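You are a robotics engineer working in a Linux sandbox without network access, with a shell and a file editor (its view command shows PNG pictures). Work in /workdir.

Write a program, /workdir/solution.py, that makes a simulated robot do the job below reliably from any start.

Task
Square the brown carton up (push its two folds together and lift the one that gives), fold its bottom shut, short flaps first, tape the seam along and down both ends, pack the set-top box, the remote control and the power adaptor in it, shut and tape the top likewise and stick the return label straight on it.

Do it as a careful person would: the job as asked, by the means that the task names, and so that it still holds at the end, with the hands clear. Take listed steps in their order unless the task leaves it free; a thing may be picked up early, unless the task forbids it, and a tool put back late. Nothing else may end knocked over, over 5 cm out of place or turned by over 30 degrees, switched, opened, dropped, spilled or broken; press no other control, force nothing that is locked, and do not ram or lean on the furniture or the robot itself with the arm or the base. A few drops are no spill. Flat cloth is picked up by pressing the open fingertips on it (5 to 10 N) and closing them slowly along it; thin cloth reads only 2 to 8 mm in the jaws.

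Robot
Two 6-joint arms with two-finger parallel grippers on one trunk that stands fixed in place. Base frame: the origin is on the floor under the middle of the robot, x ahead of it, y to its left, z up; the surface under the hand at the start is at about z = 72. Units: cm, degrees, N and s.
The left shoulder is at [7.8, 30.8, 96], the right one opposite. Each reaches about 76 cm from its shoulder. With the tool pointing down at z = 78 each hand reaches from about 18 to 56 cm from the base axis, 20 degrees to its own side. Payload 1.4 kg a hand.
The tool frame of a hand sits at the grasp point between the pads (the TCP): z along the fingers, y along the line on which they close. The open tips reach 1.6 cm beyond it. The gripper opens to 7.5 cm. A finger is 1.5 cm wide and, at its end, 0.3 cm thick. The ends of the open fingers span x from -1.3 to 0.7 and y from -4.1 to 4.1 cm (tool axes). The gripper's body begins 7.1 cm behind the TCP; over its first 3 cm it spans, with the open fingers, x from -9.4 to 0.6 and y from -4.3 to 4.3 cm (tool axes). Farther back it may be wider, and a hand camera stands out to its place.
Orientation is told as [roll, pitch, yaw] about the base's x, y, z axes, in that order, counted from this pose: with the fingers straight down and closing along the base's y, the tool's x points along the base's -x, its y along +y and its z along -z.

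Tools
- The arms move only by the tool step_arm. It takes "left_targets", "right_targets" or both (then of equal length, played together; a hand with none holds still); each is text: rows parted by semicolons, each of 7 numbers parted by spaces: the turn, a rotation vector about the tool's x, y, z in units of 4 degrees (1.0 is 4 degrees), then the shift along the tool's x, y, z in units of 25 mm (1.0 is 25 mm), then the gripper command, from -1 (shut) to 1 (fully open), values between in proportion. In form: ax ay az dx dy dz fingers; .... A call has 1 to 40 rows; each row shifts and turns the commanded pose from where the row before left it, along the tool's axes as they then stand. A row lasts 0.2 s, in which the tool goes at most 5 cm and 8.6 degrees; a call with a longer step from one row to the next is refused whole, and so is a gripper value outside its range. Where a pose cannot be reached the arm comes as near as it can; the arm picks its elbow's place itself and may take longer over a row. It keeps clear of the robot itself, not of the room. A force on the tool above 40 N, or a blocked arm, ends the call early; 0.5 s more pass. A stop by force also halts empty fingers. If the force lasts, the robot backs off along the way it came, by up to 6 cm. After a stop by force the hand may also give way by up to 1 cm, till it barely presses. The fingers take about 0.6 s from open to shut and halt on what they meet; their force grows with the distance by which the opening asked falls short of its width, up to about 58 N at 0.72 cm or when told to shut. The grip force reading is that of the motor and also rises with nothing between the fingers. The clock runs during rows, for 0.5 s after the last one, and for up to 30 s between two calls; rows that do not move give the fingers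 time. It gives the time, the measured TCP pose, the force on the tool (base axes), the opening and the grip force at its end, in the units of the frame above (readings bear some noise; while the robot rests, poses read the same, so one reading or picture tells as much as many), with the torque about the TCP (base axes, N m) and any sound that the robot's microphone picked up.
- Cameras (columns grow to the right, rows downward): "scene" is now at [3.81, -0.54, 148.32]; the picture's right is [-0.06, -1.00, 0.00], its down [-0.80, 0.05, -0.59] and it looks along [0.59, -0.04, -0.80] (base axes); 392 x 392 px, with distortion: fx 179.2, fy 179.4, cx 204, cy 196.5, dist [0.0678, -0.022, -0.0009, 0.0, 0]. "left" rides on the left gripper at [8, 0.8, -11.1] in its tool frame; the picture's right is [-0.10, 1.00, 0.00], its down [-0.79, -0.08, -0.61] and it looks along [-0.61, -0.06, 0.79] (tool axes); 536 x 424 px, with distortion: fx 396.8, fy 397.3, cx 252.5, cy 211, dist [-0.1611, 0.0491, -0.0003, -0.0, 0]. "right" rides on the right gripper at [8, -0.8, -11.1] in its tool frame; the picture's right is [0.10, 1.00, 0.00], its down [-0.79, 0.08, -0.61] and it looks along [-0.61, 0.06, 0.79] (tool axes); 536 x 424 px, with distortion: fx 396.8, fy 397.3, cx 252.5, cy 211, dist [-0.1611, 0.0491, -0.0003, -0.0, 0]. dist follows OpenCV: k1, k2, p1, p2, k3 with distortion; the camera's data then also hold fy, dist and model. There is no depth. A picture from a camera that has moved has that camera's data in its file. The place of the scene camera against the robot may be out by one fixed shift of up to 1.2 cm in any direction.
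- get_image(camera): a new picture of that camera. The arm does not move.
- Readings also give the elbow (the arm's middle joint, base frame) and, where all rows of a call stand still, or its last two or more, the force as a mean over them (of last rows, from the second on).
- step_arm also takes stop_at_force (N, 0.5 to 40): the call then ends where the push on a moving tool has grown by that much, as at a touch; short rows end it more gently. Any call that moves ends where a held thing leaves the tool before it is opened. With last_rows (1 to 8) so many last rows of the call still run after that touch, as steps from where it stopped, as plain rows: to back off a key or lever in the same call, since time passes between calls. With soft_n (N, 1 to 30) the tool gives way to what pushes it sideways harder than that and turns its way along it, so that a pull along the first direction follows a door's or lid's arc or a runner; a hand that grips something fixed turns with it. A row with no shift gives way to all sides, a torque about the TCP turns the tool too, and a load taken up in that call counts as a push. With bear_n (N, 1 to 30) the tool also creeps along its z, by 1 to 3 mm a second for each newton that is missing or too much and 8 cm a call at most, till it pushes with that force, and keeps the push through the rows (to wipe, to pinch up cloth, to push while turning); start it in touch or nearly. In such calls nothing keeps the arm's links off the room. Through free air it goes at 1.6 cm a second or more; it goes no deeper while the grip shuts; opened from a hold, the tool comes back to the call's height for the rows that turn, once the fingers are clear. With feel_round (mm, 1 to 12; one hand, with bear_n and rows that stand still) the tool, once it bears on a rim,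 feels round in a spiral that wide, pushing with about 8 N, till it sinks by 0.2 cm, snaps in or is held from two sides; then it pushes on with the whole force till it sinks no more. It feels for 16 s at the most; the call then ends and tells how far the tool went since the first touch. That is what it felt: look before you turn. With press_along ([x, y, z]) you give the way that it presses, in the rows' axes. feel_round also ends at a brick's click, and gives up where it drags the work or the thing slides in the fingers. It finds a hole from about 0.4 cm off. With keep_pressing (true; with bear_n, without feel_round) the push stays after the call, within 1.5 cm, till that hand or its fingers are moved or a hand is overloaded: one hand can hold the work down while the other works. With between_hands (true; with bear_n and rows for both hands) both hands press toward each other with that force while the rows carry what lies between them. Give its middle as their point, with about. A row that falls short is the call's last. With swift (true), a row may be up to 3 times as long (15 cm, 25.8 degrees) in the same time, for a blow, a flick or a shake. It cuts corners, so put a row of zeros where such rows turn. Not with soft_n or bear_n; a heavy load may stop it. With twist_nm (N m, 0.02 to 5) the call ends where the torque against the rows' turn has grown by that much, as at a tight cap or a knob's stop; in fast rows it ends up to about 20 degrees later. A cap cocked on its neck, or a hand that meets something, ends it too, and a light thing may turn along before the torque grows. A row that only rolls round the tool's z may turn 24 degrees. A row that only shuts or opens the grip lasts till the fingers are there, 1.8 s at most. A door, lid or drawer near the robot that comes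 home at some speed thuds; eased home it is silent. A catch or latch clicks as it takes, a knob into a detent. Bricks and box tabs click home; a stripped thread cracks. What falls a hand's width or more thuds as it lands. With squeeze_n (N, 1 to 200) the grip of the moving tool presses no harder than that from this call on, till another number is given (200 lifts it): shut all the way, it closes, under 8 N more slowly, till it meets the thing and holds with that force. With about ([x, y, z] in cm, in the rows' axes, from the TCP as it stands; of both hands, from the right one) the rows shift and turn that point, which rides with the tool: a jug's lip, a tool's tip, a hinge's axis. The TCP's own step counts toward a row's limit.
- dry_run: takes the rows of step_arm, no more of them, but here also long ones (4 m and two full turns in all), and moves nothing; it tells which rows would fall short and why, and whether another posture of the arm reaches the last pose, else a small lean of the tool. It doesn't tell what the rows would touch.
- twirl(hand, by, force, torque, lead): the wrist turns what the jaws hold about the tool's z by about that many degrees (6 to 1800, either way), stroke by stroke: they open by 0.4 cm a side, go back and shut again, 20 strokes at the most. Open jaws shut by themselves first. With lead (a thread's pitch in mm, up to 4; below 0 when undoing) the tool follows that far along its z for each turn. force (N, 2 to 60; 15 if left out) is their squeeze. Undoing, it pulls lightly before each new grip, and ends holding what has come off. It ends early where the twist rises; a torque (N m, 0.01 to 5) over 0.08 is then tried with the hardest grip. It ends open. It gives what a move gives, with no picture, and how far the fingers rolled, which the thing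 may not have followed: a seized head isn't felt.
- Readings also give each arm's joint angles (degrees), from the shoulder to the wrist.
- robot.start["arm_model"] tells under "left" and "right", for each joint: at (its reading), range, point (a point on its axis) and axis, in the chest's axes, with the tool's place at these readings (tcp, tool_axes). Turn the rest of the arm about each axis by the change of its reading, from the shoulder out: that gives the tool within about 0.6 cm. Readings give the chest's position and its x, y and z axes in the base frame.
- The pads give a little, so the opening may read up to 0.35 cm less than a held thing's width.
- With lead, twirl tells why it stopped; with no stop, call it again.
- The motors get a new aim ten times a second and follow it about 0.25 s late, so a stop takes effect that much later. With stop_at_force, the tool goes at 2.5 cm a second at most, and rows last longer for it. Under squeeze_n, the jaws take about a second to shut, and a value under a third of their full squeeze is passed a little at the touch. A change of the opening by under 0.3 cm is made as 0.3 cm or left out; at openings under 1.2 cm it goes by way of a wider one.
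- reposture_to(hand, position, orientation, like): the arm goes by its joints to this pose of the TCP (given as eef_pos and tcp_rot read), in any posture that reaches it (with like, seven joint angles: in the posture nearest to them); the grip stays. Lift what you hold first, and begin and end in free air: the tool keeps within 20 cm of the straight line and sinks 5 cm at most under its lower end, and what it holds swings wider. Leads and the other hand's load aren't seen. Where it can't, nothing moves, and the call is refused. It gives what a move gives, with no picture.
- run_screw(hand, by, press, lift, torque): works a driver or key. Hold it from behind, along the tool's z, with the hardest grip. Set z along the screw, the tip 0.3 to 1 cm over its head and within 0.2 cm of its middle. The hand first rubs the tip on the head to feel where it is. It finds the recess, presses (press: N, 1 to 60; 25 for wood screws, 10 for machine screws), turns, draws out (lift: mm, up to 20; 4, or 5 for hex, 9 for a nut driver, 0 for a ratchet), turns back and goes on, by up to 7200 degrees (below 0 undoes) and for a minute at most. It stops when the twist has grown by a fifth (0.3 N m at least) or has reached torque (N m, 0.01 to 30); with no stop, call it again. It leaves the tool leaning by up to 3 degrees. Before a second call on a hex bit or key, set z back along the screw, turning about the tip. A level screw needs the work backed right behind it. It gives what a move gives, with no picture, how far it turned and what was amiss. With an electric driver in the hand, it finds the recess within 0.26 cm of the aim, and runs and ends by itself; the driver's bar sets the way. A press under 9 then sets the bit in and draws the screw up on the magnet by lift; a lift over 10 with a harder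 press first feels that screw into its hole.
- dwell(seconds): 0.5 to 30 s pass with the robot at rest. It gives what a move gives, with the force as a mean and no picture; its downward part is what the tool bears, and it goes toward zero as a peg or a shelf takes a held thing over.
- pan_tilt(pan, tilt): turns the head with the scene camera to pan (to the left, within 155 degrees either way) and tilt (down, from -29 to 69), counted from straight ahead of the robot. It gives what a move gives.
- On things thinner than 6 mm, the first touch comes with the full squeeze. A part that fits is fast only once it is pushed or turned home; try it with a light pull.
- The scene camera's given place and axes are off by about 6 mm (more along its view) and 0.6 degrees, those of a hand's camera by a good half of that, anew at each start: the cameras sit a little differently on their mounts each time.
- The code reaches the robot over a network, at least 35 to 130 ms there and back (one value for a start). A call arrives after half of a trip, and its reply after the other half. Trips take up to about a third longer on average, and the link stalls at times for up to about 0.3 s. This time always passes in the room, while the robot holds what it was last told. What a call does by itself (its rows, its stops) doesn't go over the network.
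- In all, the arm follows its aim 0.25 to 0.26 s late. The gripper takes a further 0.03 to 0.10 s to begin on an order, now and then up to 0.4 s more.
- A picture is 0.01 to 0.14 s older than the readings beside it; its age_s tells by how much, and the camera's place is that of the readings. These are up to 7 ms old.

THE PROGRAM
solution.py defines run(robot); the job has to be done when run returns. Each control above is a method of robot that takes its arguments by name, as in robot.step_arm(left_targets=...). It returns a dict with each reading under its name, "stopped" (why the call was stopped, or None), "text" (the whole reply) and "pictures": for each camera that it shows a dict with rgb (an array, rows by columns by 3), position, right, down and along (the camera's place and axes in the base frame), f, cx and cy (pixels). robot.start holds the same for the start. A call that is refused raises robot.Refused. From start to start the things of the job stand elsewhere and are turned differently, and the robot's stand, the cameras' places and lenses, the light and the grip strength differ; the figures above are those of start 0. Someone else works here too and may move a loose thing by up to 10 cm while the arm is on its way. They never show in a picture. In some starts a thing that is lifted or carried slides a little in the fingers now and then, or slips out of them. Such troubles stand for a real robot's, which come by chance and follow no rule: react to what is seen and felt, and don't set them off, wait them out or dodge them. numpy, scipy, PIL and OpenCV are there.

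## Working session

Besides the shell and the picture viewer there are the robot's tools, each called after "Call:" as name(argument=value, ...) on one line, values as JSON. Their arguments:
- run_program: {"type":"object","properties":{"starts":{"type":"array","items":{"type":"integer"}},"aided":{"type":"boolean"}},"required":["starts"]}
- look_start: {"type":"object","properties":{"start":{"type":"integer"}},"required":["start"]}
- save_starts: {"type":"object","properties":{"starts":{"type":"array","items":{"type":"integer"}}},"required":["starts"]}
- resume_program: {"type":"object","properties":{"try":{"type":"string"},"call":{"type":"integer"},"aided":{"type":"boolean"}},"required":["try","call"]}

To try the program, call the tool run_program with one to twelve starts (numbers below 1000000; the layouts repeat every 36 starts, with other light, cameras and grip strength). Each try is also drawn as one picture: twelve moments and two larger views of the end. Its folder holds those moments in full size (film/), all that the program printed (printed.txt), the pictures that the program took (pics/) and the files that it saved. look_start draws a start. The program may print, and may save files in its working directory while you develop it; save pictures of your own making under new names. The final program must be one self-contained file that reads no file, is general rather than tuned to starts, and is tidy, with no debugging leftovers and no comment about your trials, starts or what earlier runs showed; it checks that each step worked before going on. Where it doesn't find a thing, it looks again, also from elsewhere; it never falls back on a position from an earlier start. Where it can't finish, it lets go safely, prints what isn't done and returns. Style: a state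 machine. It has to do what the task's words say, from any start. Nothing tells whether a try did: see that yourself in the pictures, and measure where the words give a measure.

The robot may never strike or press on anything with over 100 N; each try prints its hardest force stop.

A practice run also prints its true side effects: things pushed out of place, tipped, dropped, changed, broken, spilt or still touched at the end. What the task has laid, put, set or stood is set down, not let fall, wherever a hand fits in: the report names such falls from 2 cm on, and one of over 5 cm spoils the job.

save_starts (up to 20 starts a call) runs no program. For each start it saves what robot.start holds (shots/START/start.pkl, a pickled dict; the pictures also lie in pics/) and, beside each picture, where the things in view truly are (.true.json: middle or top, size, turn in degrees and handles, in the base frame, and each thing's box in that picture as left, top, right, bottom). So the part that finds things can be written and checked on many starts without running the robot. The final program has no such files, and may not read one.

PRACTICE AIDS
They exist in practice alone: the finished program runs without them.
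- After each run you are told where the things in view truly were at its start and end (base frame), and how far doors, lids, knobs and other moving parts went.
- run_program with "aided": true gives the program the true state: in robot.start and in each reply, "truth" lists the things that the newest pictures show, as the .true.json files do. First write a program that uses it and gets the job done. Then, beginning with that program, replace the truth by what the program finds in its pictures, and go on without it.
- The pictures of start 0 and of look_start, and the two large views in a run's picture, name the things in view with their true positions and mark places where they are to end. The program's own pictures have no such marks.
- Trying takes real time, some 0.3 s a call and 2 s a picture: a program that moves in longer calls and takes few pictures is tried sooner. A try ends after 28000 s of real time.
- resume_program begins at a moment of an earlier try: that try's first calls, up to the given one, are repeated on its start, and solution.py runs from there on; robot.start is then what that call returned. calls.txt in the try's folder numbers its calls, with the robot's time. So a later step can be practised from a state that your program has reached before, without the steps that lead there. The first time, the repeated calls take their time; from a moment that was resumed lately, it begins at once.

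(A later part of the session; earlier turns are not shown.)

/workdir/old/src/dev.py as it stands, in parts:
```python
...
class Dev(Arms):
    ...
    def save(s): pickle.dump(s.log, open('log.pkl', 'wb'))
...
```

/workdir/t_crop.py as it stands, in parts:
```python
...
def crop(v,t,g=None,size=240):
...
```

Call:
run_program(starts=[1000,1001,1002,1003,1004,1005,1006,1007,1008,1009])

```text
start 1000: the program ran to its end; ended at 1259 s after 771 calls; force stops 0; side effects: none; picture: runs/176_start1000/film.png
truly, at the start (base frame, cm): brown carton middle [37.8, -25.1, 72.2], turned -77.0 degrees; set-top box middle [34.1, 3.4, 73.4], turned -62.0 degrees; brown carton inside top [33.7, -26.0, 79.8], turned -77.0 degrees; remote control middle [48.4, 7.6, 73.0], turned 176.0 degrees; power adaptor middle [46.2, -0.8, 73.5], turned -65.0 degrees; return label middle [59.4, -6.5, 79.5], turned -73.0 degrees; brown carton left bottom flap middle [29.0, -23.5, 72.8], turned to 0.0 degrees (shut 90.0, open 0.0); brown carton front bottom flap middle [29.4, -27.0, 72.2], turned to 0.0 degrees (shut 90.0, open 0.0); brown carton left wall middle [37.0, -21.6, 72.8], turned to 2.0 degrees (shut 90.0, open 0.0); brown carton back bottom flap middle [32.7, -41.6, 73.1], turned to 0.0 degrees (shut 90.0, open 0.0); brown carton back wall middle [41.1, -39.7, 73.1], turned to 178.0 degrees (shut 90.0, open 0.0); brown carton left top flap middle [45.1, -19.8, 72.8], turned to 0.0 degrees (shut 90.0, open 0.0); brown carton front top flap middle [46.2, -23.2, 72.2], turned to 0.0 degrees (shut 90.0, open 0.0); brown carton back top flap middle [49.6, -37.8, 73.1], turned to 0.0 degrees (shut 90.0, open 0.0)
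truly, at the end (base frame, cm): return label middle [46.1, -27.4, 82.0], turned -145.0 degrees; brown carton back wall middle [43.3, -29.9, 77.0], turned to 92.5 degrees (shut 90.0, open 0.0); brown carton back top flap middle [46.5, -27.8, 81.8], turned to 89.8 degrees (shut 90.0, open 0.0); brown carton right top flap middle [53.5, -31.5, 81.2], turned to 92.7 degrees (shut 90.0, open 0.0); brown carton right wall middle [55.8, -34.6, 77.0], turned to 87.5 degrees (shut 90.0, open 0.0); brown carton back bottom flap middle [46.5, -27.8, 72.2], turned to 90.0 degrees (shut 90.0, open 0.0); brown carton left top flap middle [45.5, -19.1, 81.3], turned to 91.3 degrees (shut 90.0, open 0.0); blue tape gun middle [54.9, -62.0, 74.9], turned 13.0 degrees; brown carton front top flap middle [52.5, -22.9, 81.8], turned to 90.2 degrees (shut 90.0, open 0.0); brown carton left wall middle [43.2, -16.1, 77.0], turned to 87.5 degrees (shut 90.0, open 0.0)
truly, parts that move: brown carton left bottom flap turns from 90 (shut) to 0 (open) degrees: 0 at the start, 0 to 167.2 on the way, 89.7 at the end; brown carton front bottom flap turns from 90 (shut) to 0 (open) degrees: 0 at the start, 0 to 90.6 on the way, 90 at the end; brown carton left wall turns from 90 (shut) to 0 (open) degrees: 2 at the start, 2 to 135 on the way, 87.5 at the end; brown carton back bottom flap turns from 90 (shut) to 0 (open) degrees: 0 at the start, 0 to 90.4 on the way, 90 at the end; brown carton back wall turns from 90 (shut) to 0 (open) degrees: 178 at the start, 45 to 178 on the way, 92.5 at the end; brown carton left top flap turns from 90 (shut) to 0 (open) degrees: 0 at the start, 0 to 150.7 on the way, 91.3 at the end; brown carton front top flap turns from 90 (shut) to 0 (open) degrees: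 0 at the start, -3.2 to 90.4 on the way, 90.2 at the end; brown carton back top flap turns from 90 (shut) to 0 (open) degrees: 0 at the start, -0.2 to 90.4 on the way, 89.8 at the end
0 s: survey
60 s: stow_gun
87 s: make_room
126 s: make_room
127 s: square
189 s: tumble
218 s: tumble
218 s: fetch_gun
252 s: fold_short
303 s: fold_long
421 s: tape
534 s: check_tape
551 s: tumble
610 s: tumble
636 s: tumble
636 s: pack
675 s: pack
747 s: pack
784 s: pack
787 s: fold_short
839 s: fold_long
929 s: tape
1045 s: check_tape
1062 s: peel
1120 s: stick
1158 s: press
1229 s: return_gun
The carton is packed, taped and labelled.

start 1001: the program ran to its end; ended at 1532 s after 922 calls; force stops 0; side effects: none; picture: runs/176_start1001/film.png
truly, at the start (base frame, cm): brown carton middle [46.7, -8.4, 72.2], turned -61.0 degrees; set-top box middle [38.8, 9.3, 73.4], turned 11.0 degrees; brown carton inside top [43.0, -10.4, 79.8], turned -61.0 degrees; remote control middle [39.4, 21.5, 73.0], turned 173.0 degrees; power adaptor middle [52.4, 15.6, 73.5], turned -171.0 degrees; return label middle [64.0, 12.4, 79.5], turned -111.0 degrees; brown carton left bottom flap middle [37.8, -9.3, 72.8], turned to 0.0 degrees (shut 90.0, open 0.0); brown carton front bottom flap middle [39.2, -12.5, 72.2], turned to 0.0 degrees (shut 90.0, open 0.0); brown carton left wall middle [45.0, -5.3, 72.8], turned to 2.0 degrees (shut 90.0, open 0.0); brown carton back bottom flap middle [46.4, -25.6, 73.1], turned to 0.0 degrees (shut 90.0, open 0.0); brown carton left top flap middle [52.2, -1.3, 72.8], turned to 0.0 degrees (shut 90.0, open 0.0); brown carton front top flap middle [54.3, -4.2, 72.2], turned to 0.0 degrees (shut 90.0, open 0.0); brown carton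 back wall middle [54.0, -21.5, 73.1], turned to 178.0 degrees (shut 90.0, open 0.0); brown carton back top flap middle [61.5, -17.3, 73.1], turned to 0.0 degrees (shut 90.0, open 0.0)
truly, at the end (base frame, cm): return label middle [41.6, -19.4, 82.0], turned -132.0 degrees; brown carton back wall middle [39.1, -22.3, 77.0], turned to 92.5 degrees (shut 90.0, open 0.0); brown carton back top flap middle [41.7, -19.5, 81.8], turned to 90.1 degrees (shut 90.0, open 0.0); brown carton right wall middle [52.3, -24.1, 77.0], turned to 87.5 degrees (shut 90.0, open 0.0); brown carton left top flap middle [38.8, -11.3, 80.7], turned to 100.1 degrees (shut 90.0, open 0.0); blue tape gun middle [59.2, -41.7, 74.9], turned 17.0 degrees
truly, parts that move: brown carton left bottom flap turns from 90 (shut) to 0 (open) degrees: 0 at the start, 0 to 168.3 on the way, 89.7 at the end; brown carton front bottom flap turns from 90 (shut) to 0 (open) degrees: 0 at the start, -3.7 to 91.1 on the way, 90 at the end; brown carton left wall turns from 90 (shut) to 0 (open) degrees: 2 at the start, 2 to 135 on the way, 87.5 at the end; brown carton back bottom flap turns from 90 (shut) to 0 (open) degrees: 0 at the start, 0 to 91.1 on the way, 90 at the end; brown carton left top flap turns from 90 (shut) to 0 (open) degrees: 0 at the start, 0 to 164.5 on the way, 100.1 at the end; brown carton front top flap turns from 90 (shut) to 0 (open) degrees: 0 at the start, -1.9 to 90.6 on the way, 90.4 at the end; brown carton back wall turns from 90 (shut) to 0 (open) degrees: 178 at the start, 45 to 178 on the way, 92.5 at the end; brown carton back top flap turns from 90 (shut) to 0 (open) degrees: 0 at the start, -6.7 to 90.5 on the way, 90.1 at the end
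0 s: survey
67 s: stow_gun
96 s: make_room
128 s: make_room
130 s: square
square: a finger has slipped off its fold
161 s: square
219 s: tumble
247 s: tumble
247 s: fetch_gun
281 s: fold_short
333 s: fold_long
a long flap does not go down
419 s: fold_short
498 s: fold_long
603 s: tape
744 s: check_tape
763 s: tumble
824 s: tumble
852 s: tumble
852 s: pack
921 s: pack
995 s: pack
1064 s: pack
1067 s: fold_short
1122 s: fold_long
1215 s: tape
1354 s: check_tape
1374 s: peel
1402 s: stick
1435 s: press
1506 s: return_gun
The carton is packed, taped and labelled.

start 1002: the program ran to its end; ended at 1511 s after 941 calls; force stops 0; side effects: none; picture: runs/176_start1002/film.png
truly, at the start (base frame, cm): brown carton middle [45.5, -14.2, 72.2], turned -94.0 degrees; set-top box middle [55.3, 5.1, 73.4], turned -124.0 degrees; brown carton inside top [41.3, -13.9, 79.8], turned -94.0 degrees; remote control middle [52.5, 18.1, 73.0], turned -2.0 degrees; power adaptor middle [41.3, 14.4, 73.5], turned -99.0 degrees; return label middle [68.3, 9.4, 79.5], turned -105.0 degrees; brown carton left bottom flap middle [37.5, -10.1, 72.8], turned to 0.0 degrees (shut 90.0, open 0.0); brown carton front bottom flap middle [36.9, -13.6, 72.2], turned to 0.0 degrees (shut 90.0, open 0.0); brown carton left wall middle [45.7, -10.7, 72.8], turned to 2.0 degrees (shut 90.0, open 0.0); brown carton back bottom flap middle [35.9, -28.6, 73.1], turned to 0.0 degrees (shut 90.0, open 0.0); brown carton back wall middle [44.5, -29.1, 73.1], turned to 178.0 degrees (shut 90.0, open 0.0); brown carton left top flap middle [53.9, -11.2, 72.8], turned to 0.0 degrees (shut 90.0, open 0.0); brown carton front top flap middle [54.1, -14.7, 72.2], turned to 0.0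 degrees (shut 90.0, open 0.0); brown carton back top flap middle [53.1, -29.7, 73.1], turned to 0.0 degrees (shut 90.0, open 0.0)
truly, at the end (base frame, cm): return label middle [42.6, -21.7, 82.0], turned -136.0 degrees; brown carton back wall middle [39.5, -24.1, 77.0], turned to 92.5 degrees (shut 90.0, open 0.0); brown carton back top flap middle [42.3, -21.5, 81.8], turned to 90.0 degrees (shut 90.0, open 0.0); blue tape gun middle [55.4, -52.8, 74.9], turned 9.0 degrees; brown carton right wall middle [52.6, -26.9, 77.0], turned to 87.5 degrees (shut 90.0, open 0.0); brown carton left top flap middle [40.0, -13.1, 80.8], turned to 98.9 degrees (shut 90.0, open 0.0); brown carton front top flap middle [47.6, -15.8, 81.8], turned to 90.2 degrees (shut 90.0, open 0.0)
truly, parts that move: brown carton left bottom flap turns from 90 (shut) to 0 (open) degrees: 0 at the start, 0 to 164 on the way, 89.7 at the end; brown carton front bottom flap turns from 90 (shut) to 0 (open) degrees: 0 at the start, 0 to 90.6 on the way, 90 at the end; brown carton left wall turns from 90 (shut) to 0 (open) degrees: 2 at the start, 2 to 135 on the way, 87.5 at the end; brown carton back bottom flap turns from 90 (shut) to 0 (open) degrees: 0 at the start, 0 to 90.4 on the way, 90.2 at the end; brown carton back wall turns from 90 (shut) to 0 (open) degrees: 178 at the start, 45 to 178 on the way, 92.5 at the end; brown carton left top flap turns from 90 (shut) to 0 (open) degrees: 0 at the start, 0 to 162.8 on the way, 98.9 at the end; brown carton front top flap turns from 90 (shut) to 0 (open) degrees: 0 at the start, -9.3 to 90.5 on the way, 90.2 at the end; brown carton back top flap turns from 90 (shut) to 0 (open) degrees: 0 at the start, -9.1 to 90.4 on the way, 90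 at the end
0 s: survey
59 s: stow_gun
90 s: make_room
120 s: make_room
122 s: square
181 s: tumble
207 s: tumble
207 s: fetch_gun
242 s: fold_short
295 s: fold_long
382 s: tape
511 s: check_tape
530 s: tumble
560 s: tumble
590 s: tumble
590 s: pack
685 s: pack
763 s: pack
834 s: pack
837 s: fold_short
the short flaps do not go down
862 s: spread
906 s: fold_short
958 s: fold_long
1075 s: tape
1195 s: check_tape
the tape does not run all along the seam
1214 s: tape
1332 s: check_tape
1352 s: peel
1378 s: stick
1410 s: press
1484 s: return_gun
The carton is packed, taped and labelled.

start 1003: the program ran to its end; ended at 1318 s after 853 calls; force stops 0; side effects: none; picture: runs/176_start1003/film.png
truly, at the start (base frame, cm): brown carton middle [46.7, -9.4, 72.2], turned -79.0 degrees; set-top box middle [40.8, 9.0, 73.4], turned 9.0 degrees; brown carton inside top [42.6, -10.2, 79.8], turned -79.0 degrees; remote control middle [42.6, 20.9, 73.0], turned 14.0 degrees; power adaptor middle [53.1, 9.0, 73.5], turned -86.0 degrees; return label middle [64.1, 15.0, 79.5], turned -110.0 degrees; brown carton left bottom flap middle [38.0, -7.5, 72.8], turned to 0.0 degrees (shut 90.0, open 0.0); brown carton front bottom flap middle [38.3, -11.1, 72.2], turned to 0.0 degrees (shut 90.0, open 0.0); brown carton back bottom flap middle [41.1, -25.8, 73.1], turned to 0.0 degrees (shut 90.0, open 0.0); brown carton left wall middle [46.1, -6.0, 72.8], turned to 2.0 degrees (shut 90.0, open 0.0); brown carton back wall middle [49.6, -24.1, 73.1], turned to 178.0 degrees (shut 90.0, open 0.0); brown carton left top flap middle [54.2, -4.4, 72.8], turned to 0.0 degrees (shut 90.0, open 0.0); brown carton front top flap middle [55.2, -7.8, 72.2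], turned to 0.0 degrees (shut 90.0, open 0.0); brown carton back top flap middle [58.1, -22.5, 73.1], turned to 0.0 degrees (shut 90.0, open 0.0)
truly, at the end (base frame, cm): return label middle [43.2, -19.3, 82.0], turned -137.0 degrees; brown carton back wall middle [40.2, -21.7, 77.0], turned to 92.6 degrees (shut 90.0, open 0.0); brown carton back top flap middle [43.0, -19.1, 81.8], turned to 90.3 degrees (shut 90.0, open 0.0); blue tape gun middle [53.2, -44.6, 74.9], turned 10.0 degrees; brown carton right wall middle [53.2, -24.4, 77.0], turned to 87.4 degrees (shut 90.0, open 0.0); brown carton left top flap middle [40.6, -10.7, 80.7], turned to 100.2 degrees (shut 90.0, open 0.0)
truly, parts that move: brown carton left bottom flap turns from 90 (shut) to 0 (open) degrees: 0 at the start, 0 to 160.5 on the way, 89.7 at the end; brown carton front bottom flap turns from 90 (shut) to 0 (open) degrees: 0 at the start, -0.1 to 90.6 on the way, 90 at the end; brown carton back bottom flap turns from 90 (shut) to 0 (open) degrees: 0 at the start, 0 to 90.5 on the way, 90.2 at the end; brown carton left wall turns from 90 (shut) to 0 (open) degrees: 2 at the start, 2 to 135 on the way, 87.4 at the end; brown carton back wall turns from 90 (shut) to 0 (open) degrees: 178 at the start, 45 to 178 on the way, 92.6 at the end; brown carton left top flap turns from 90 (shut) to 0 (open) degrees: 0 at the start, 0 to 164.8 on the way, 100.2 at the end; brown carton front top flap turns from 90 (shut) to 0 (open) degrees: 0 at the start, -1.7 to 90.6 on the way, 90.4 at the end; brown carton back top flap turns from 90 (shut) to 0 (open) degrees: 0 at the start, -1.8 to 90.5 on the way, 90.3 at the end
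0 s: survey
58 s: stow_gun
84 s: make_room
make_room: a thing near the hands has been moved
105 s: make_room
130 s: make_room
131 s: square
187 s: tumble
213 s: tumble
213 s: fetch_gun
243 s: fold_short
293 s: fold_long
376 s: tape
507 s: check_tape
523 s: tumble
577 s: tumble
603 s: tumble
603 s: pack
686 s: pack
753 s: pack
823 s: pack
827 s: fold_short
877 s: fold_long
984 s: tape
1117 s: check_tape
1137 s: peel
1163 s: stick
1189 s: press
1258 s: return_gun
return_gun: a finger has come down on the tape gun
1275 s: return_gun
return_gun: a finger has come down on the tape gun
1291 s: return_gun
The carton is packed, taped and labelled.

start 1004: the program ran to its end; ended at 1252 s after 783 calls; force stops 0; side effects: none; picture: runs/176_start1004/film.png
truly, at the start (base frame, cm): brown carton middle [39.0, -3.7, 72.2], turned -90.0 degrees; set-top box middle [32.7, 22.2, 73.4], turned -95.0 degrees; brown carton inside top [34.8, -3.7, 79.8], turned -90.0 degrees; remote control middle [45.8, 23.9, 73.0], turned 103.0 degrees; power adaptor middle [55.3, 3.5, 73.5], turned 117.0 degrees; return label middle [53.8, 17.8, 79.5], turned -90.0 degrees; brown carton front bottom flap middle [30.4, -3.7, 72.2], turned to 0.0 degrees (shut 90.0, open 0.0); brown carton back bottom flap middle [30.4, -18.7, 73.1], turned to 0.0 degrees (shut 90.0, open 0.0); brown carton left bottom flap middle [30.8, -0.2, 72.8], turned to 0.0 degrees (shut 90.0, open 0.0); brown carton back wall middle [39.0, -18.7, 73.1], turned to 178.0 degrees (shut 90.0, open 0.0); brown carton left wall middle [39.0, -0.2, 72.8], turned to 2.0 degrees (shut 90.0, open 0.0); brown carton left top flap middle [47.2, -0.2, 72.8], turned to 0.0 degrees (shut 90.0, open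 0.0); brown carton front top flap middle [47.6, -3.7, 72.2], turned to 0.0 degrees (shut 90.0, open 0.0); brown carton back top flap middle [47.6, -18.7, 73.1], turned to 0.0 degrees (shut 90.0, open 0.0)
truly, at the end (base frame, cm): return label middle [43.1, -20.2, 82.0], turned -135.0 degrees; blue tape gun middle [43.5, -41.4, 74.9], turned 13.0 degrees; brown carton back wall middle [40.4, -23.0, 77.0], turned to 92.6 degrees (shut 90.0, open 0.0); brown carton back top flap middle [43.2, -20.4, 81.8], turned to 90.1 degrees (shut 90.0, open 0.0); brown carton right wall middle [53.5, -25.6, 77.0], turned to 87.4 degrees (shut 90.0, open 0.0); brown carton left top flap middle [40.8, -12.0, 80.7], turned to 100.9 degrees (shut 90.0, open 0.0)
truly, parts that move: brown carton front bottom flap turns from 90 (shut) to 0 (open) degrees: 0 at the start, -2.2 to 90.5 on the way, 90 at the end; brown carton back bottom flap turns from 90 (shut) to 0 (open) degrees: 0 at the start, -2.4 to 90.4 on the way, 90.1 at the end; brown carton left bottom flap turns from 90 (shut) to 0 (open) degrees: 0 at the start, 0 to 162.9 on the way, 89.7 at the end; brown carton back wall turns from 90 (shut) to 0 (open) degrees: 178 at the start, 45 to 178 on the way, 92.6 at the end; brown carton left wall turns from 90 (shut) to 0 (open) degrees: 2 at the start, 2 to 135 on the way, 87.4 at the end; brown carton left top flap turns from 90 (shut) to 0 (open) degrees: 0 at the start, -0.2 to 165.7 on the way, 100.9 at the end; brown carton front top flap turns from 90 (shut) to 0 (open) degrees: 0 at the start, -3.2 to 90.6 on the way, 90.5 at the end; brown carton back top flap turns from 90 (shut) to 0 (open) degrees: 0 at the start, -0.7 to 90.4 on the way, 90.1 at the end
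0 s: survey
64 s: stow_gun
91 s: make_room
129 s: make_room
155 s: make_room
157 s: square
212 s: tumble
240 s: tumble
240 s: fetch_gun
274 s: fold_short
324 s: fold_long
409 s: tape
515 s: check_tape
532 s: tumble
590 s: tumble
616 s: tumble
616 s: pack
688 s: pack
757 s: pack
792 s: pack
795 s: fold_short
847 s: fold_long
954 s: tape
1086 s: check_tape
1102 s: peel
1127 s: stick
1156 s: press
1227 s: return_gun
The carton is packed, taped and labelled.

start 1005: the program ran to its end; ended at 1368 s after 842 calls; force stops 0; side effects: none; picture: runs/176_start1005/film.png
truly, at the start (base frame, cm): set-top box middle [31.7, 0.7, 73.4], turned -75.0 degrees; brown carton inside top [46.5, -20.1, 79.8], turned -111.0 degrees; remote control middle [45.2, 8.8, 73.0], turned -14.0 degrees; power adaptor middle [41.5, -2.4, 73.5], turned 123.0 degrees; return label middle [59.1, 3.1, 79.5], turned -72.0 degrees; brown carton front bottom flap middle [42.4, -18.4, 72.2], turned to 0.0 degrees (shut 90.0, open 0.0); brown carton back bottom flap middle [36.9, -32.4, 73.1], turned to 0.0 degrees (shut 90.0, open 0.0); brown carton left bottom flap middle [44.1, -15.3, 72.8], turned to 0.0 degrees (shut 90.0, open 0.0); brown carton left wall middle [51.7, -18.3, 72.8], turned to 2.0 degrees (shut 90.0, open 0.0); brown carton back wall middle [45.0, -35.5, 73.1], turned to 178.0 degrees (shut 90.0, open 0.0); brown carton front top flap middle [58.5, -24.7, 72.2], turned to 0.0 degrees (shut 90.0, open 0.0); brown carton left top flap middle [59.4, -21.3, 72.8], turned to 0.0 degrees (shut 90.0, open 0.0); brown carton back top flap middle [53.0, -38.7, 73.1], turned to 0.0 degrees (shut 90.0, open 0.0); label feeder middle [62.2, 4.1, 75.7],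 turned -72.0 degrees; blue tape gun middle [47.3, -57.2, 74.9], turned 5.0 degrees
truly, at the end (base frame, cm): brown carton middle [51.5, -12.6, 77.0], turned -46.0 degrees; return label middle [48.7, -16.1, 82.0], turned -135.0 degrees; blue tape gun middle [47.5, -57.1, 74.9], turned 5.0 degrees; brown carton back wall middle [40.8, -23.7, 77.0], turned to 92.5 degrees (shut 90.0, open 0.0); brown carton back top flap middle [43.6, -21.1, 81.8], turned to 89.9 degrees (shut 90.0, open 0.0); brown carton right wall middle [53.9, -26.2, 77.0], turned to 87.5 degrees (shut 90.0, open 0.0); brown carton left top flap middle [41.1, -12.7, 81.3], turned to 91.4 degrees (shut 90.0, open 0.0); brown carton front top flap middle [48.7, -15.3, 81.8], turned to 90.3 degrees (shut 90.0, open 0.0)
truly, parts that move: brown carton front bottom flap turns from 90 (shut) to 0 (open) degrees: 0 at the start, 0 to 90.6 on the way, 90 at the end; brown carton back bottom flap turns from 90 (shut) to 0 (open) degrees: 0 at the start, 0 to 90.8 on the way, 90 at the end; brown carton left bottom flap turns from 90 (shut) to 0 (open) degrees: 0 at the start, 0 to 163.8 on the way, 89.7 at the end; brown carton left wall turns from 90 (shut) to 0 (open) degrees: 2 at the start, 2 to 135 on the way, 87.5 at the end; brown carton back wall turns from 90 (shut) to 0 (open) degrees: 178 at the start, 45 to 178 on the way, 92.5 at the end; brown carton front top flap turns from 90 (shut) to 0 (open) degrees: 0 at the start, -3.8 to 90.4 on the way, 90.3 at the end; brown carton left top flap turns from 90 (shut) to 0 (open) degrees: 0 at the start, 0 to 150.7 on the way, 91.4 at the end; brown carton back top flap turns from 90 (shut) to 0 (open) degrees: 0 at the start, -4.8 to 90.4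 on the way, 89.9 at the end
0 s: survey
61 s: stow_gun
89 s: make_room
125 s: make_room
157 s: make_room
158 s: square
218 s: tumble
247 s: tumble
247 s: fetch_gun
277 s: fold_short
331 s: fold_long
417 s: tape
534 s: check_tape
553 s: tumble
612 s: tumble
639 s: tumble
639 s: pack
680 s: pack
732 s: pack
767 s: pack
770 s: fold_short
822 s: fold_long
a long flap does not go down
908 s: fold_short
989 s: fold_long
1078 s: tape
1187 s: check_tape
1207 s: peel
1234 s: stick
1267 s: press
1340 s: return_gun
The carton is packed, taped and labelled.

start 1006: the program ran to its end; ended at 1322 s after 835 calls; force stops 0; side effects: none; picture: runs/176_start1006/film.png
truly, at the start (base frame, cm): brown carton middle [39.0, -3.7, 72.2], turned -90.0 degrees; set-top box middle [32.2, 12.3, 73.4], turned -8.0 degrees; brown carton inside top [34.8, -3.7, 79.8], turned -90.0 degrees; remote control middle [31.4, 26.9, 73.0], turned 1.0 degrees; power adaptor middle [44.0, 12.6, 73.5], turned -22.0 degrees; return label middle [53.8, 17.8, 79.5], turned -90.0 degrees; brown carton front bottom flap middle [30.4, -3.7, 72.2], turned to 0.0 degrees (shut 90.0, open 0.0); brown carton back bottom flap middle [30.4, -18.7, 73.1], turned to 0.0 degrees (shut 90.0, open 0.0); brown carton left bottom flap middle [30.8, -0.2, 72.8], turned to 0.0 degrees (shut 90.0, open 0.0); brown carton back wall middle [39.0, -18.7, 73.1], turned to 178.0 degrees (shut 90.0, open 0.0); brown carton left wall middle [39.0, -0.2, 72.8], turned to 2.0 degrees (shut 90.0, open 0.0); brown carton front top flap middle [47.6, -3.7, 72.2], turned to 0.0 degrees (shut 90.0, open 0.0); brown carton back top flap middle [47.6, -18.7, 73.1], turned to 0.0 degrees (shut 90.0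, open 0.0); brown carton left top flap middle [47.2, -0.2, 72.8], turned to 0.0 degrees (shut 90.0, open 0.0); label feeder middle [57.1, 17.8, 75.7], turned -90.0 degrees; blue tape gun middle [43.4, -41.8, 74.9], turned 10.0 degrees
truly, at the end (base frame, cm): return label middle [43.6, -20.2, 82.0], turned -136.0 degrees; blue tape gun middle [43.4, -41.6, 74.9], turned 10.0 degrees; brown carton back wall middle [41.0, -22.7, 77.0], turned to 92.6 degrees (shut 90.0, open 0.0); brown carton back top flap middle [43.8, -20.1, 81.8], turned to 90.0 degrees (shut 90.0, open 0.0); brown carton right wall middle [54.1, -25.3, 77.0], turned to 87.4 degrees (shut 90.0, open 0.0); brown carton left top flap middle [41.4, -11.7, 80.8], turned to 99.8 degrees (shut 90.0, open 0.0)
truly, parts that move: brown carton front bottom flap turns from 90 (shut) to 0 (open) degrees: 0 at the start, -0.1 to 90.6 on the way, 90 at the end; brown carton back bottom flap turns from 90 (shut) to 0 (open) degrees: 0 at the start, 0 to 90.4 on the way, 90 at the end; brown carton left bottom flap turns from 90 (shut) to 0 (open) degrees: 0 at the start, 0 to 163.4 on the way, 89.7 at the end; brown carton back wall turns from 90 (shut) to 0 (open) degrees: 178 at the start, 45 to 178 on the way, 92.6 at the end; brown carton left wall turns from 90 (shut) to 0 (open) degrees: 2 at the start, 2 to 135 on the way, 87.4 at the end; brown carton front top flap turns from 90 (shut) to 0 (open) degrees: 0 at the start, -0.9 to 90.6 on the way, 90.4 at the end; brown carton back top flap turns from 90 (shut) to 0 (open) degrees: 0 at the start, -0.8 to 90.4 on the way, 90 at the end; brown carton left top flap turns from 90 (shut) to 0 (open) degrees: 0 at the start, 0 to 164.1 on the way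, 99.8 at the end
0 s: survey
62 s: stow_gun
90 s: make_room
119 s: make_room
121 s: square
180 s: tumble
208 s: tumble
208 s: fetch_gun
237 s: fold_short
288 s: fold_long
371 s: tape
481 s: check_tape
499 s: tumble
560 s: tumble
585 s: tumble
585 s: pack
pack: the set-top box has been moved
612 s: pack
740 s: pack
809 s: pack
847 s: pack
851 s: fold_short
901 s: fold_long
1044 s: tape
1154 s: check_tape
1172 s: peel
1196 s: stick
1226 s: press
1297 s: return_gun
The carton is packed, taped and labelled.

start 1007: the program ran to its end; ended at 1413 s after 920 calls; force stops 1, the hardest at 40 N; side effects: none; picture: runs/176_start1007/film.png
truly, at the start (base frame, cm): set-top box middle [45.7, -6.2, 73.4], turned -19.0 degrees; brown carton inside top [45.4, -25.1, 79.8], turned -99.0 degrees; remote control middle [44.7, 5.2, 73.0], turned -158.0 degrees; power adaptor middle [59.8, -0.1, 73.5], turned 91.0 degrees; return label middle [68.4, -2.7, 79.5], turned -107.0 degrees; brown carton back bottom flap middle [38.7, -39.2, 73.1], turned to 0.0 degrees (shut 90.0, open 0.0); brown carton front bottom flap middle [41.1, -24.4, 72.2], turned to 0.0 degrees (shut 90.0, open 0.0); brown carton left bottom flap middle [42.0, -21.0, 72.8], turned to 0.0 degrees (shut 90.0, open 0.0); brown carton back wall middle [47.2, -40.6, 73.1], turned to 178.0 degrees (shut 90.0, open 0.0); brown carton left wall middle [50.1, -22.3, 72.8], turned to 2.0 degrees (shut 90.0, open 0.0); brown carton back top flap middle [55.8, -41.9, 73.1], turned to 0.0 degrees (shut 90.0, open 0.0); brown carton front top flap middle [58.1, -27.1, 72.2], turned to 0.0 degrees (shut 90.0, open 0.0); brown carton left top flap middle [58.3, -23.6, 72.8], turned to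 0.0 degrees (shut 90.0, open 0.0)
truly, at the end (base frame, cm): brown carton middle [51.5, -10.9, 77.0], turned -46.0 degrees; return label middle [43.4, -19.6, 82.0], turned -133.0 degrees; brown carton back wall middle [40.9, -22.1, 77.0], turned to 92.6 degrees (shut 90.0, open 0.0); brown carton back top flap middle [43.7, -19.4, 81.8], turned to 90.1 degrees (shut 90.0, open 0.0); blue tape gun middle [61.8, -56.9, 74.9], turned 13.0 degrees; brown carton left top flap middle [41.1, -11.1, 80.7], turned to 101.6 degrees (shut 90.0, open 0.0)
truly, parts that move: brown carton back bottom flap turns from 90 (shut) to 0 (open) degrees: 0 at the start, -3.1 to 90.5 on the way, 90 at the end; brown carton front bottom flap turns from 90 (shut) to 0 (open) degrees: 0 at the start, -3.2 to 90.5 on the way, 90 at the end; brown carton left bottom flap turns from 90 (shut) to 0 (open) degrees: 0 at the start, 0 to 160.2 on the way, 89.7 at the end; brown carton back wall turns from 90 (shut) to 0 (open) degrees: 178 at the start, 45 to 178 on the way, 92.6 at the end; brown carton left wall turns from 90 (shut) to 0 (open) degrees: 2 at the start, 2 to 135 on the way, 87.4 at the end; brown carton back top flap turns from 90 (shut) to 0 (open) degrees: 0 at the start, -3 to 90.5 on the way, 90.1 at the end; brown carton front top flap turns from 90 (shut) to 0 (open) degrees: 0 at the start, -4.4 to 90.6 on the way, 90.4 at the end; brown carton left top flap turns from 90 (shut) to 0 (open) degrees: 0 at the start, 0 to 166.9 on the way, 101.6 at the end
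0 s: survey
57 s: stow_gun
88 s: make_room
132 s: make_room
174 s: make_room
212 s: make_room
241 s: make_room
242 s: square
306 s: tumble
334 s: tumble
334 s: fetch_gun
370 s: fold_short
419 s: fold_long
506 s: tape
624 s: check_tape
643 s: tumble
672 s: tumble
700 s: tumble
700 s: pack
742 s: pack
818 s: pack
pack: an arm was stopped
844 s: pack
pack: the power adaptor was missed
868 s: pack
946 s: pack
949 s: fold_short
1003 s: fold_long
1092 s: tape
1232 s: check_tape
1252 s: peel
1280 s: stick
1311 s: press
1384 s: return_gun
The carton is packed, taped and labelled.

start 1008: the program ran to its end; ended at 1337 s after 877 calls; force stops 0; side effects: none; picture: runs/176_start1008/film.png
truly, at the start (base frame, cm): brown carton middle [39.0, -19.2, 72.2], turned -83.0 degrees; set-top box middle [38.2, 1.4, 73.4], turned -180.0 degrees; brown carton inside top [34.8, -19.7, 79.8], turned -83.0 degrees; remote control middle [46.2, 11.0, 73.0], turned 36.0 degrees; power adaptor middle [52.3, -1.2, 73.5], turned 46.0 degrees; return label middle [67.7, 4.7, 79.5], turned -96.0 degrees; brown carton left bottom flap middle [30.4, -16.7, 72.8], turned to 0.0 degrees (shut 90.0, open 0.0); brown carton front bottom flap middle [30.4, -20.2, 72.2], turned to 0.0 degrees (shut 90.0, open 0.0); brown carton left wall middle [38.6, -15.8, 72.8], turned to 2.0 degrees (shut 90.0, open 0.0); brown carton back bottom flap middle [32.1, -35.1, 73.1], turned to 0.0 degrees (shut 90.0, open 0.0); brown carton back wall middle [40.7, -34.1, 73.1], turned to 178.0 degrees (shut 90.0, open 0.0); brown carton left top flap middle [46.8, -14.8, 72.8], turned to 0.0 degrees (shut 90.0, open 0.0); brown carton front top flap middle [47.6, -18.3, 72.2], turned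 to 0.0 degrees (shut 90.0, open 0.0); brown carton back top flap middle [49.3, -33.2, 73.1], turned to 0.0 degrees (shut 90.0, open 0.0)
truly, at the end (base frame, cm): return label middle [44.2, -20.7, 82.0], turned -133.0 degrees; brown carton back wall middle [41.1, -22.3, 77.0], turned to 92.6 degrees (shut 90.0, open 0.0); brown carton back top flap middle [43.8, -19.6, 81.8], turned to 89.9 degrees (shut 90.0, open 0.0); blue tape gun middle [53.2, -55.9, 74.9], turned 0.0 degrees; brown carton right wall middle [54.2, -24.5, 77.0], turned to 87.4 degrees (shut 90.0, open 0.0); brown carton left top flap middle [41.2, -11.3, 81.3], turned to 91.5 degrees (shut 90.0, open 0.0); brown carton front top flap middle [48.8, -13.7, 81.8], turned to 90.2 degrees (shut 90.0, open 0.0)
truly, parts that move: brown carton left bottom flap turns from 90 (shut) to 0 (open) degrees: 0 at the start, 0 to 157 on the way, 89.7 at the end; brown carton front bottom flap turns from 90 (shut) to 0 (open) degrees: 0 at the start, 0 to 90.7 on the way, 90 at the end; brown carton left wall turns from 90 (shut) to 0 (open) degrees: 2 at the start, 2 to 135 on the way, 87.4 at the end; brown carton back bottom flap turns from 90 (shut) to 0 (open) degrees: 0 at the start, 0 to 90.7 on the way, 90 at the end; brown carton back wall turns from 90 (shut) to 0 (open) degrees: 178 at the start, 45 to 178 on the way, 92.6 at the end; brown carton left top flap turns from 90 (shut) to 0 (open) degrees: 0 at the start, 0 to 150.7 on the way, 91.5 at the end; brown carton front top flap turns from 90 (shut) to 0 (open) degrees: 0 at the start, -2 to 90.4 on the way, 90.2 at the end; brown carton back top flap turns from 90 (shut) to 0 (open) degrees: 0 at the start, -0.3 to 90.4 on the way,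 89.9 at the end
0 s: survey
63 s: stow_gun
90 s: make_room
121 s: make_room
159 s: make_room
185 s: make_room
186 s: square
243 s: tumble
269 s: tumble
269 s: fetch_gun
301 s: fold_short
352 s: fold_long
437 s: tape
578 s: check_tape
597 s: tumble
656 s: tumble
685 s: tumble
714 s: tumble
714 s: pack
pack: a finger has come down on the set-top box
743 s: pack
pack: an arm was stopped on its way
761 s: pack
805 s: pack
877 s: pack
913 s: pack
917 s: fold_short
969 s: fold_long
1056 s: tape
1168 s: check_tape
1186 s: peel
1211 s: stick
1238 s: press
1309 s: return_gun
The carton is packed, taped and labelled.

start 1009: the program ran to its end; ended at 1402 s after 877 calls; force stops 0; side effects: none; picture: runs/176_start1009/film.png
truly, at the start (base frame, cm): brown carton middle [41.7, -8.0, 72.2], turned -109.0 degrees; set-top box middle [28.8, 12.3, 73.4], turned -92.0 degrees; brown carton inside top [37.7, -6.6, 79.8], turned -109.0 degrees; remote control middle [38.0, 16.5, 73.0], turned -92.0 degrees; power adaptor middle [46.8, 15.2, 73.5], turned -157.0 degrees; return label middle [61.1, 12.6, 79.5], turned -91.0 degrees; brown carton back bottom flap middle [28.6, -19.3, 73.1], turned to 0.0 degrees (shut 90.0, open 0.0); brown carton back wall middle [36.8, -22.2, 73.1], turned to 178.0 degrees (shut 90.0, open 0.0); brown carton front bottom flap middle [33.5, -5.2, 72.2], turned to 0.0 degrees (shut 90.0, open 0.0); brown carton left bottom flap middle [35.0, -2.0, 72.8], turned to 0.0 degrees (shut 90.0, open 0.0); brown carton left wall middle [42.8, -4.7, 72.8], turned to 2.0 degrees (shut 90.0, open 0.0); brown carton back top flap middle [45.0, -25.0, 73.1], turned to 0.0 degrees (shut 90.0, open 0.0); brown carton front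 top flap middle [49.9, -10.8, 72.2], turned to 0.0 degrees (shut 90.0, open 0.0); brown carton left top flap middle [50.6, -7.4, 72.8], turned to 0.0 degrees (shut 90.0, open 0.0); label feeder middle [64.4, 12.6, 75.7], turned -91.0 degrees; blue tape gun middle [47.9, -42.2, 74.9], turned 13.0 degrees
truly, at the end (base frame, cm): return label middle [44.1, -19.2, 82.0], turned -137.0 degrees; blue tape gun middle [48.1, -42.5, 74.9], turned 13.0 degrees; brown carton back wall middle [41.3, -22.2, 77.0], turned to 92.6 degrees (shut 90.0, open 0.0); brown carton back top flap middle [44.1, -19.5, 81.8], turned to 90.1 degrees (shut 90.0, open 0.0); brown carton right wall middle [54.4, -24.7, 77.0], turned to 87.4 degrees (shut 90.0, open 0.0); brown carton left top flap middle [41.6, -11.2, 80.6], turned to 101.9 degrees (shut 90.0, open 0.0)
truly, parts that move: brown carton back bottom flap turns from 90 (shut) to 0 (open) degrees: 0 at the start, -1.7 to 90.6 on the way, 90 at the end; brown carton back wall turns from 90 (shut) to 0 (open) degrees: 178 at the start, 45 to 178 on the way, 92.6 at the end; brown carton front bottom flap turns from 90 (shut) to 0 (open) degrees: 0 at the start, -1.7 to 90.5 on the way, 90 at the end; brown carton left bottom flap turns from 90 (shut) to 0 (open) degrees: 0 at the start, 0 to 157.1 on the way, 89.7 at the end; brown carton left wall turns from 90 (shut) to 0 (open) degrees: 2 at the start, 2 to 135 on the way, 87.4 at the end; brown carton back top flap turns from 90 (shut) to 0 (open) degrees: 0 at the start, -8.3 to 90.4 on the way, 90.1 at the end; brown carton front top flap turns from 90 (shut) to 0 (open) degrees: 0 at the start, -8 to 90.6 on the way, 90.4 at the end; brown carton left top flap turns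 from 90 (shut) to 0 (open) degrees: 0 at the start, -1.4 to 167.4 on the way, 101.9 at the end
0 s: survey
60 s: stow_gun
86 s: make_room
115 s: make_room
116 s: square
173 s: tumble
tumble: the carton is not between the fingers
197 s: tumble
tumble: the carton is not between the fingers
222 s: tumble
247 s: tumble
247 s: fetch_gun
272 s: fold_short
323 s: fold_long
a long flap does not go down
405 s: fold_long
485 s: tape
599 s: check_tape
617 s: tumble
644 s: tumble
670 s: tumble
670 s: pack
716 s: pack
782 s: pack
846 s: pack
850 s: fold_short
the short flaps do not go down
874 s: spread
917 s: fold_short
967 s: fold_long
1098 s: tape
1232 s: check_tape
1250 s: peel
1276 s: stick
1305 s: press
1375 s: return_gun
The carton is packed, taped and labelled.
```

```bash
cd /workdir && cmp solution.py final_b.py && python - <<'EOF'
from PIL import Image, ImageDraw
import glob, math
S=Image.new('RGB',(1600,640))
for i,s in enumerate(range(1000,1010)):
    im=Image.open(sorted(glob.glob(f'runs/176_start{s}/film/*.png'))[-1]).convert('RGB'); w,h=im.size
    im=im.crop((int(.33*w),int(.33*h),int(.72*w),int(.72*h))).resize((320,320),Image.LANCZOS); ImageDraw.Draw(im).text((4,4),str(s),fill='yellow')
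    S.paste(im,(320*(i%5),320*(i//5)))
S.save('v/b.png')
# label turn against the carton's length, from the true end places (back wall, back top flap)
D={1000:(-145,43.3,-29.9,52.5,-22.9),1001:(-132,39.1,-22.3,41.7,-19.5),1002:(-136,39.5,-24.1,47.6,-15.8),1003:(-137,40.2,-21.7,43.0,-19.1),1004:(-135,40.4,-23.0,43.2,-20.4),
1005:(-135,40.8,-23.7,48.7,-15.3),1006:(-136,41.0,-22.7,43.8,-20.1),1007:(-133,40.9,-22.1,51.5,-10.9),1008:(-133,41.1,-22.3,48.8,-13.7),1009:(-137,41.3,-22.2,44.1,-19.5)}
print({s:round((y+180-math.degrees(math.atan2(d-b,c-a))),1) for s,(y,a,b,c,d) in D.items()})
EOF
```

```text
{1000: -2.3, 1001: 0.9, 1002: -1.7, 1003: 0.1, 1004: 2.1, 1005: -1.8, 1006: 1.1, 1007: 0.4, 1008: -1.2, 1009: -1.0}
```

View /workdir/v/b.png

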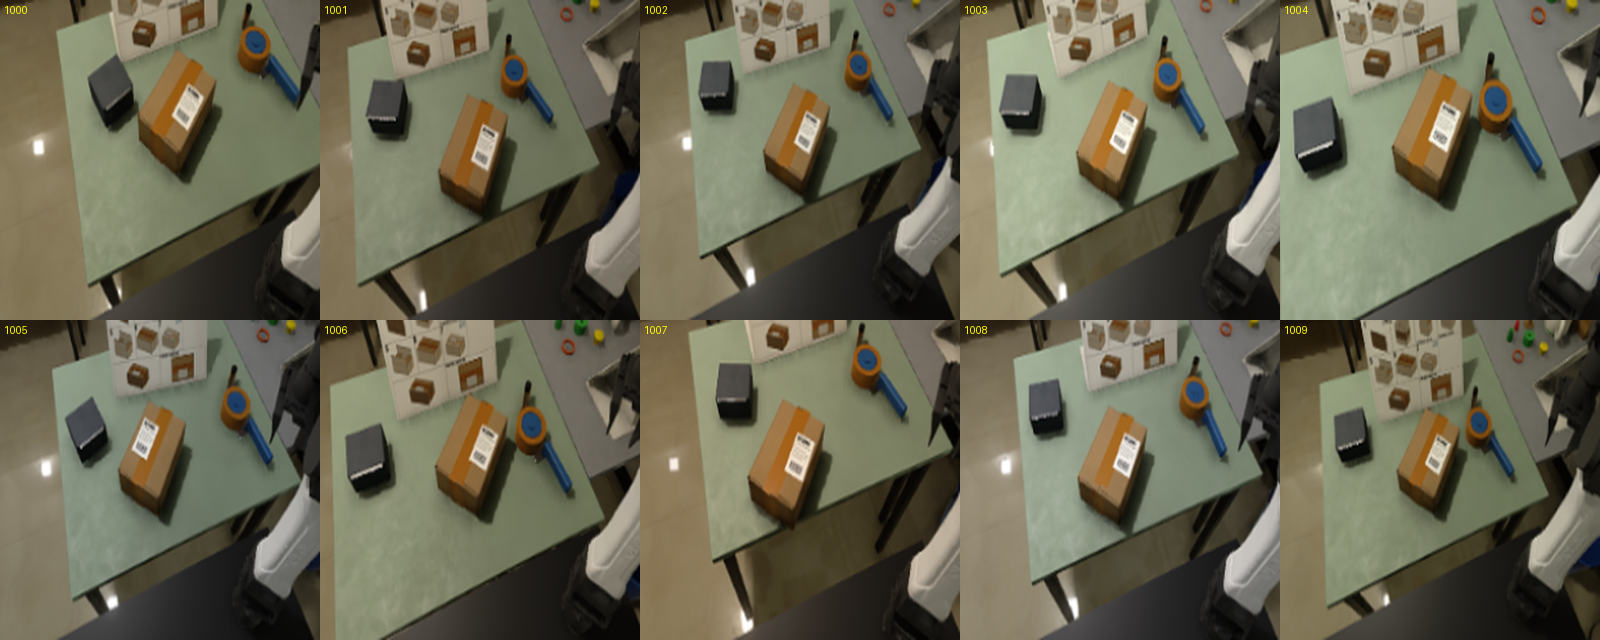

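```bash
cd /workdir && grep -n -i -E "pickle|truth|open\(|np\.load|imwrite|debug|TODO|start [0-9]|earlier run" solution.py | head; grep -n "#" solution.py | cut -c1-110 | head -20; wc -l solution.py; cmp solution.py runs/176_start1000/solution.py && echo "same as the tested file"
```

```text
15:# ---------------------------------------------------------------- geometry
147:# ---------------------------------------------------------------- the arms' build
241:# ---------------------------------------------------------------- room for the arms
373:# ---------------------------------------------------------------- moving the arms
561:# ---------------------------------------------------------------- pictures
769:# ---------------------------------------------------------------- the things of the job
1137:# ---------------------------------------------------------------- the cameras
1261:# ---------------------------------------------------------------- knowing where things are
1427:# ---------------------------------------------------------------- the ways of the hands round the carton
1620:# ---------------------------------------------------------------- choosing places and postures
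1884:# ---------------------------------------------------------------- handling things
2302:# ---------------------------------------------------------------- the job
2694 solution.py
same as the tested file
```

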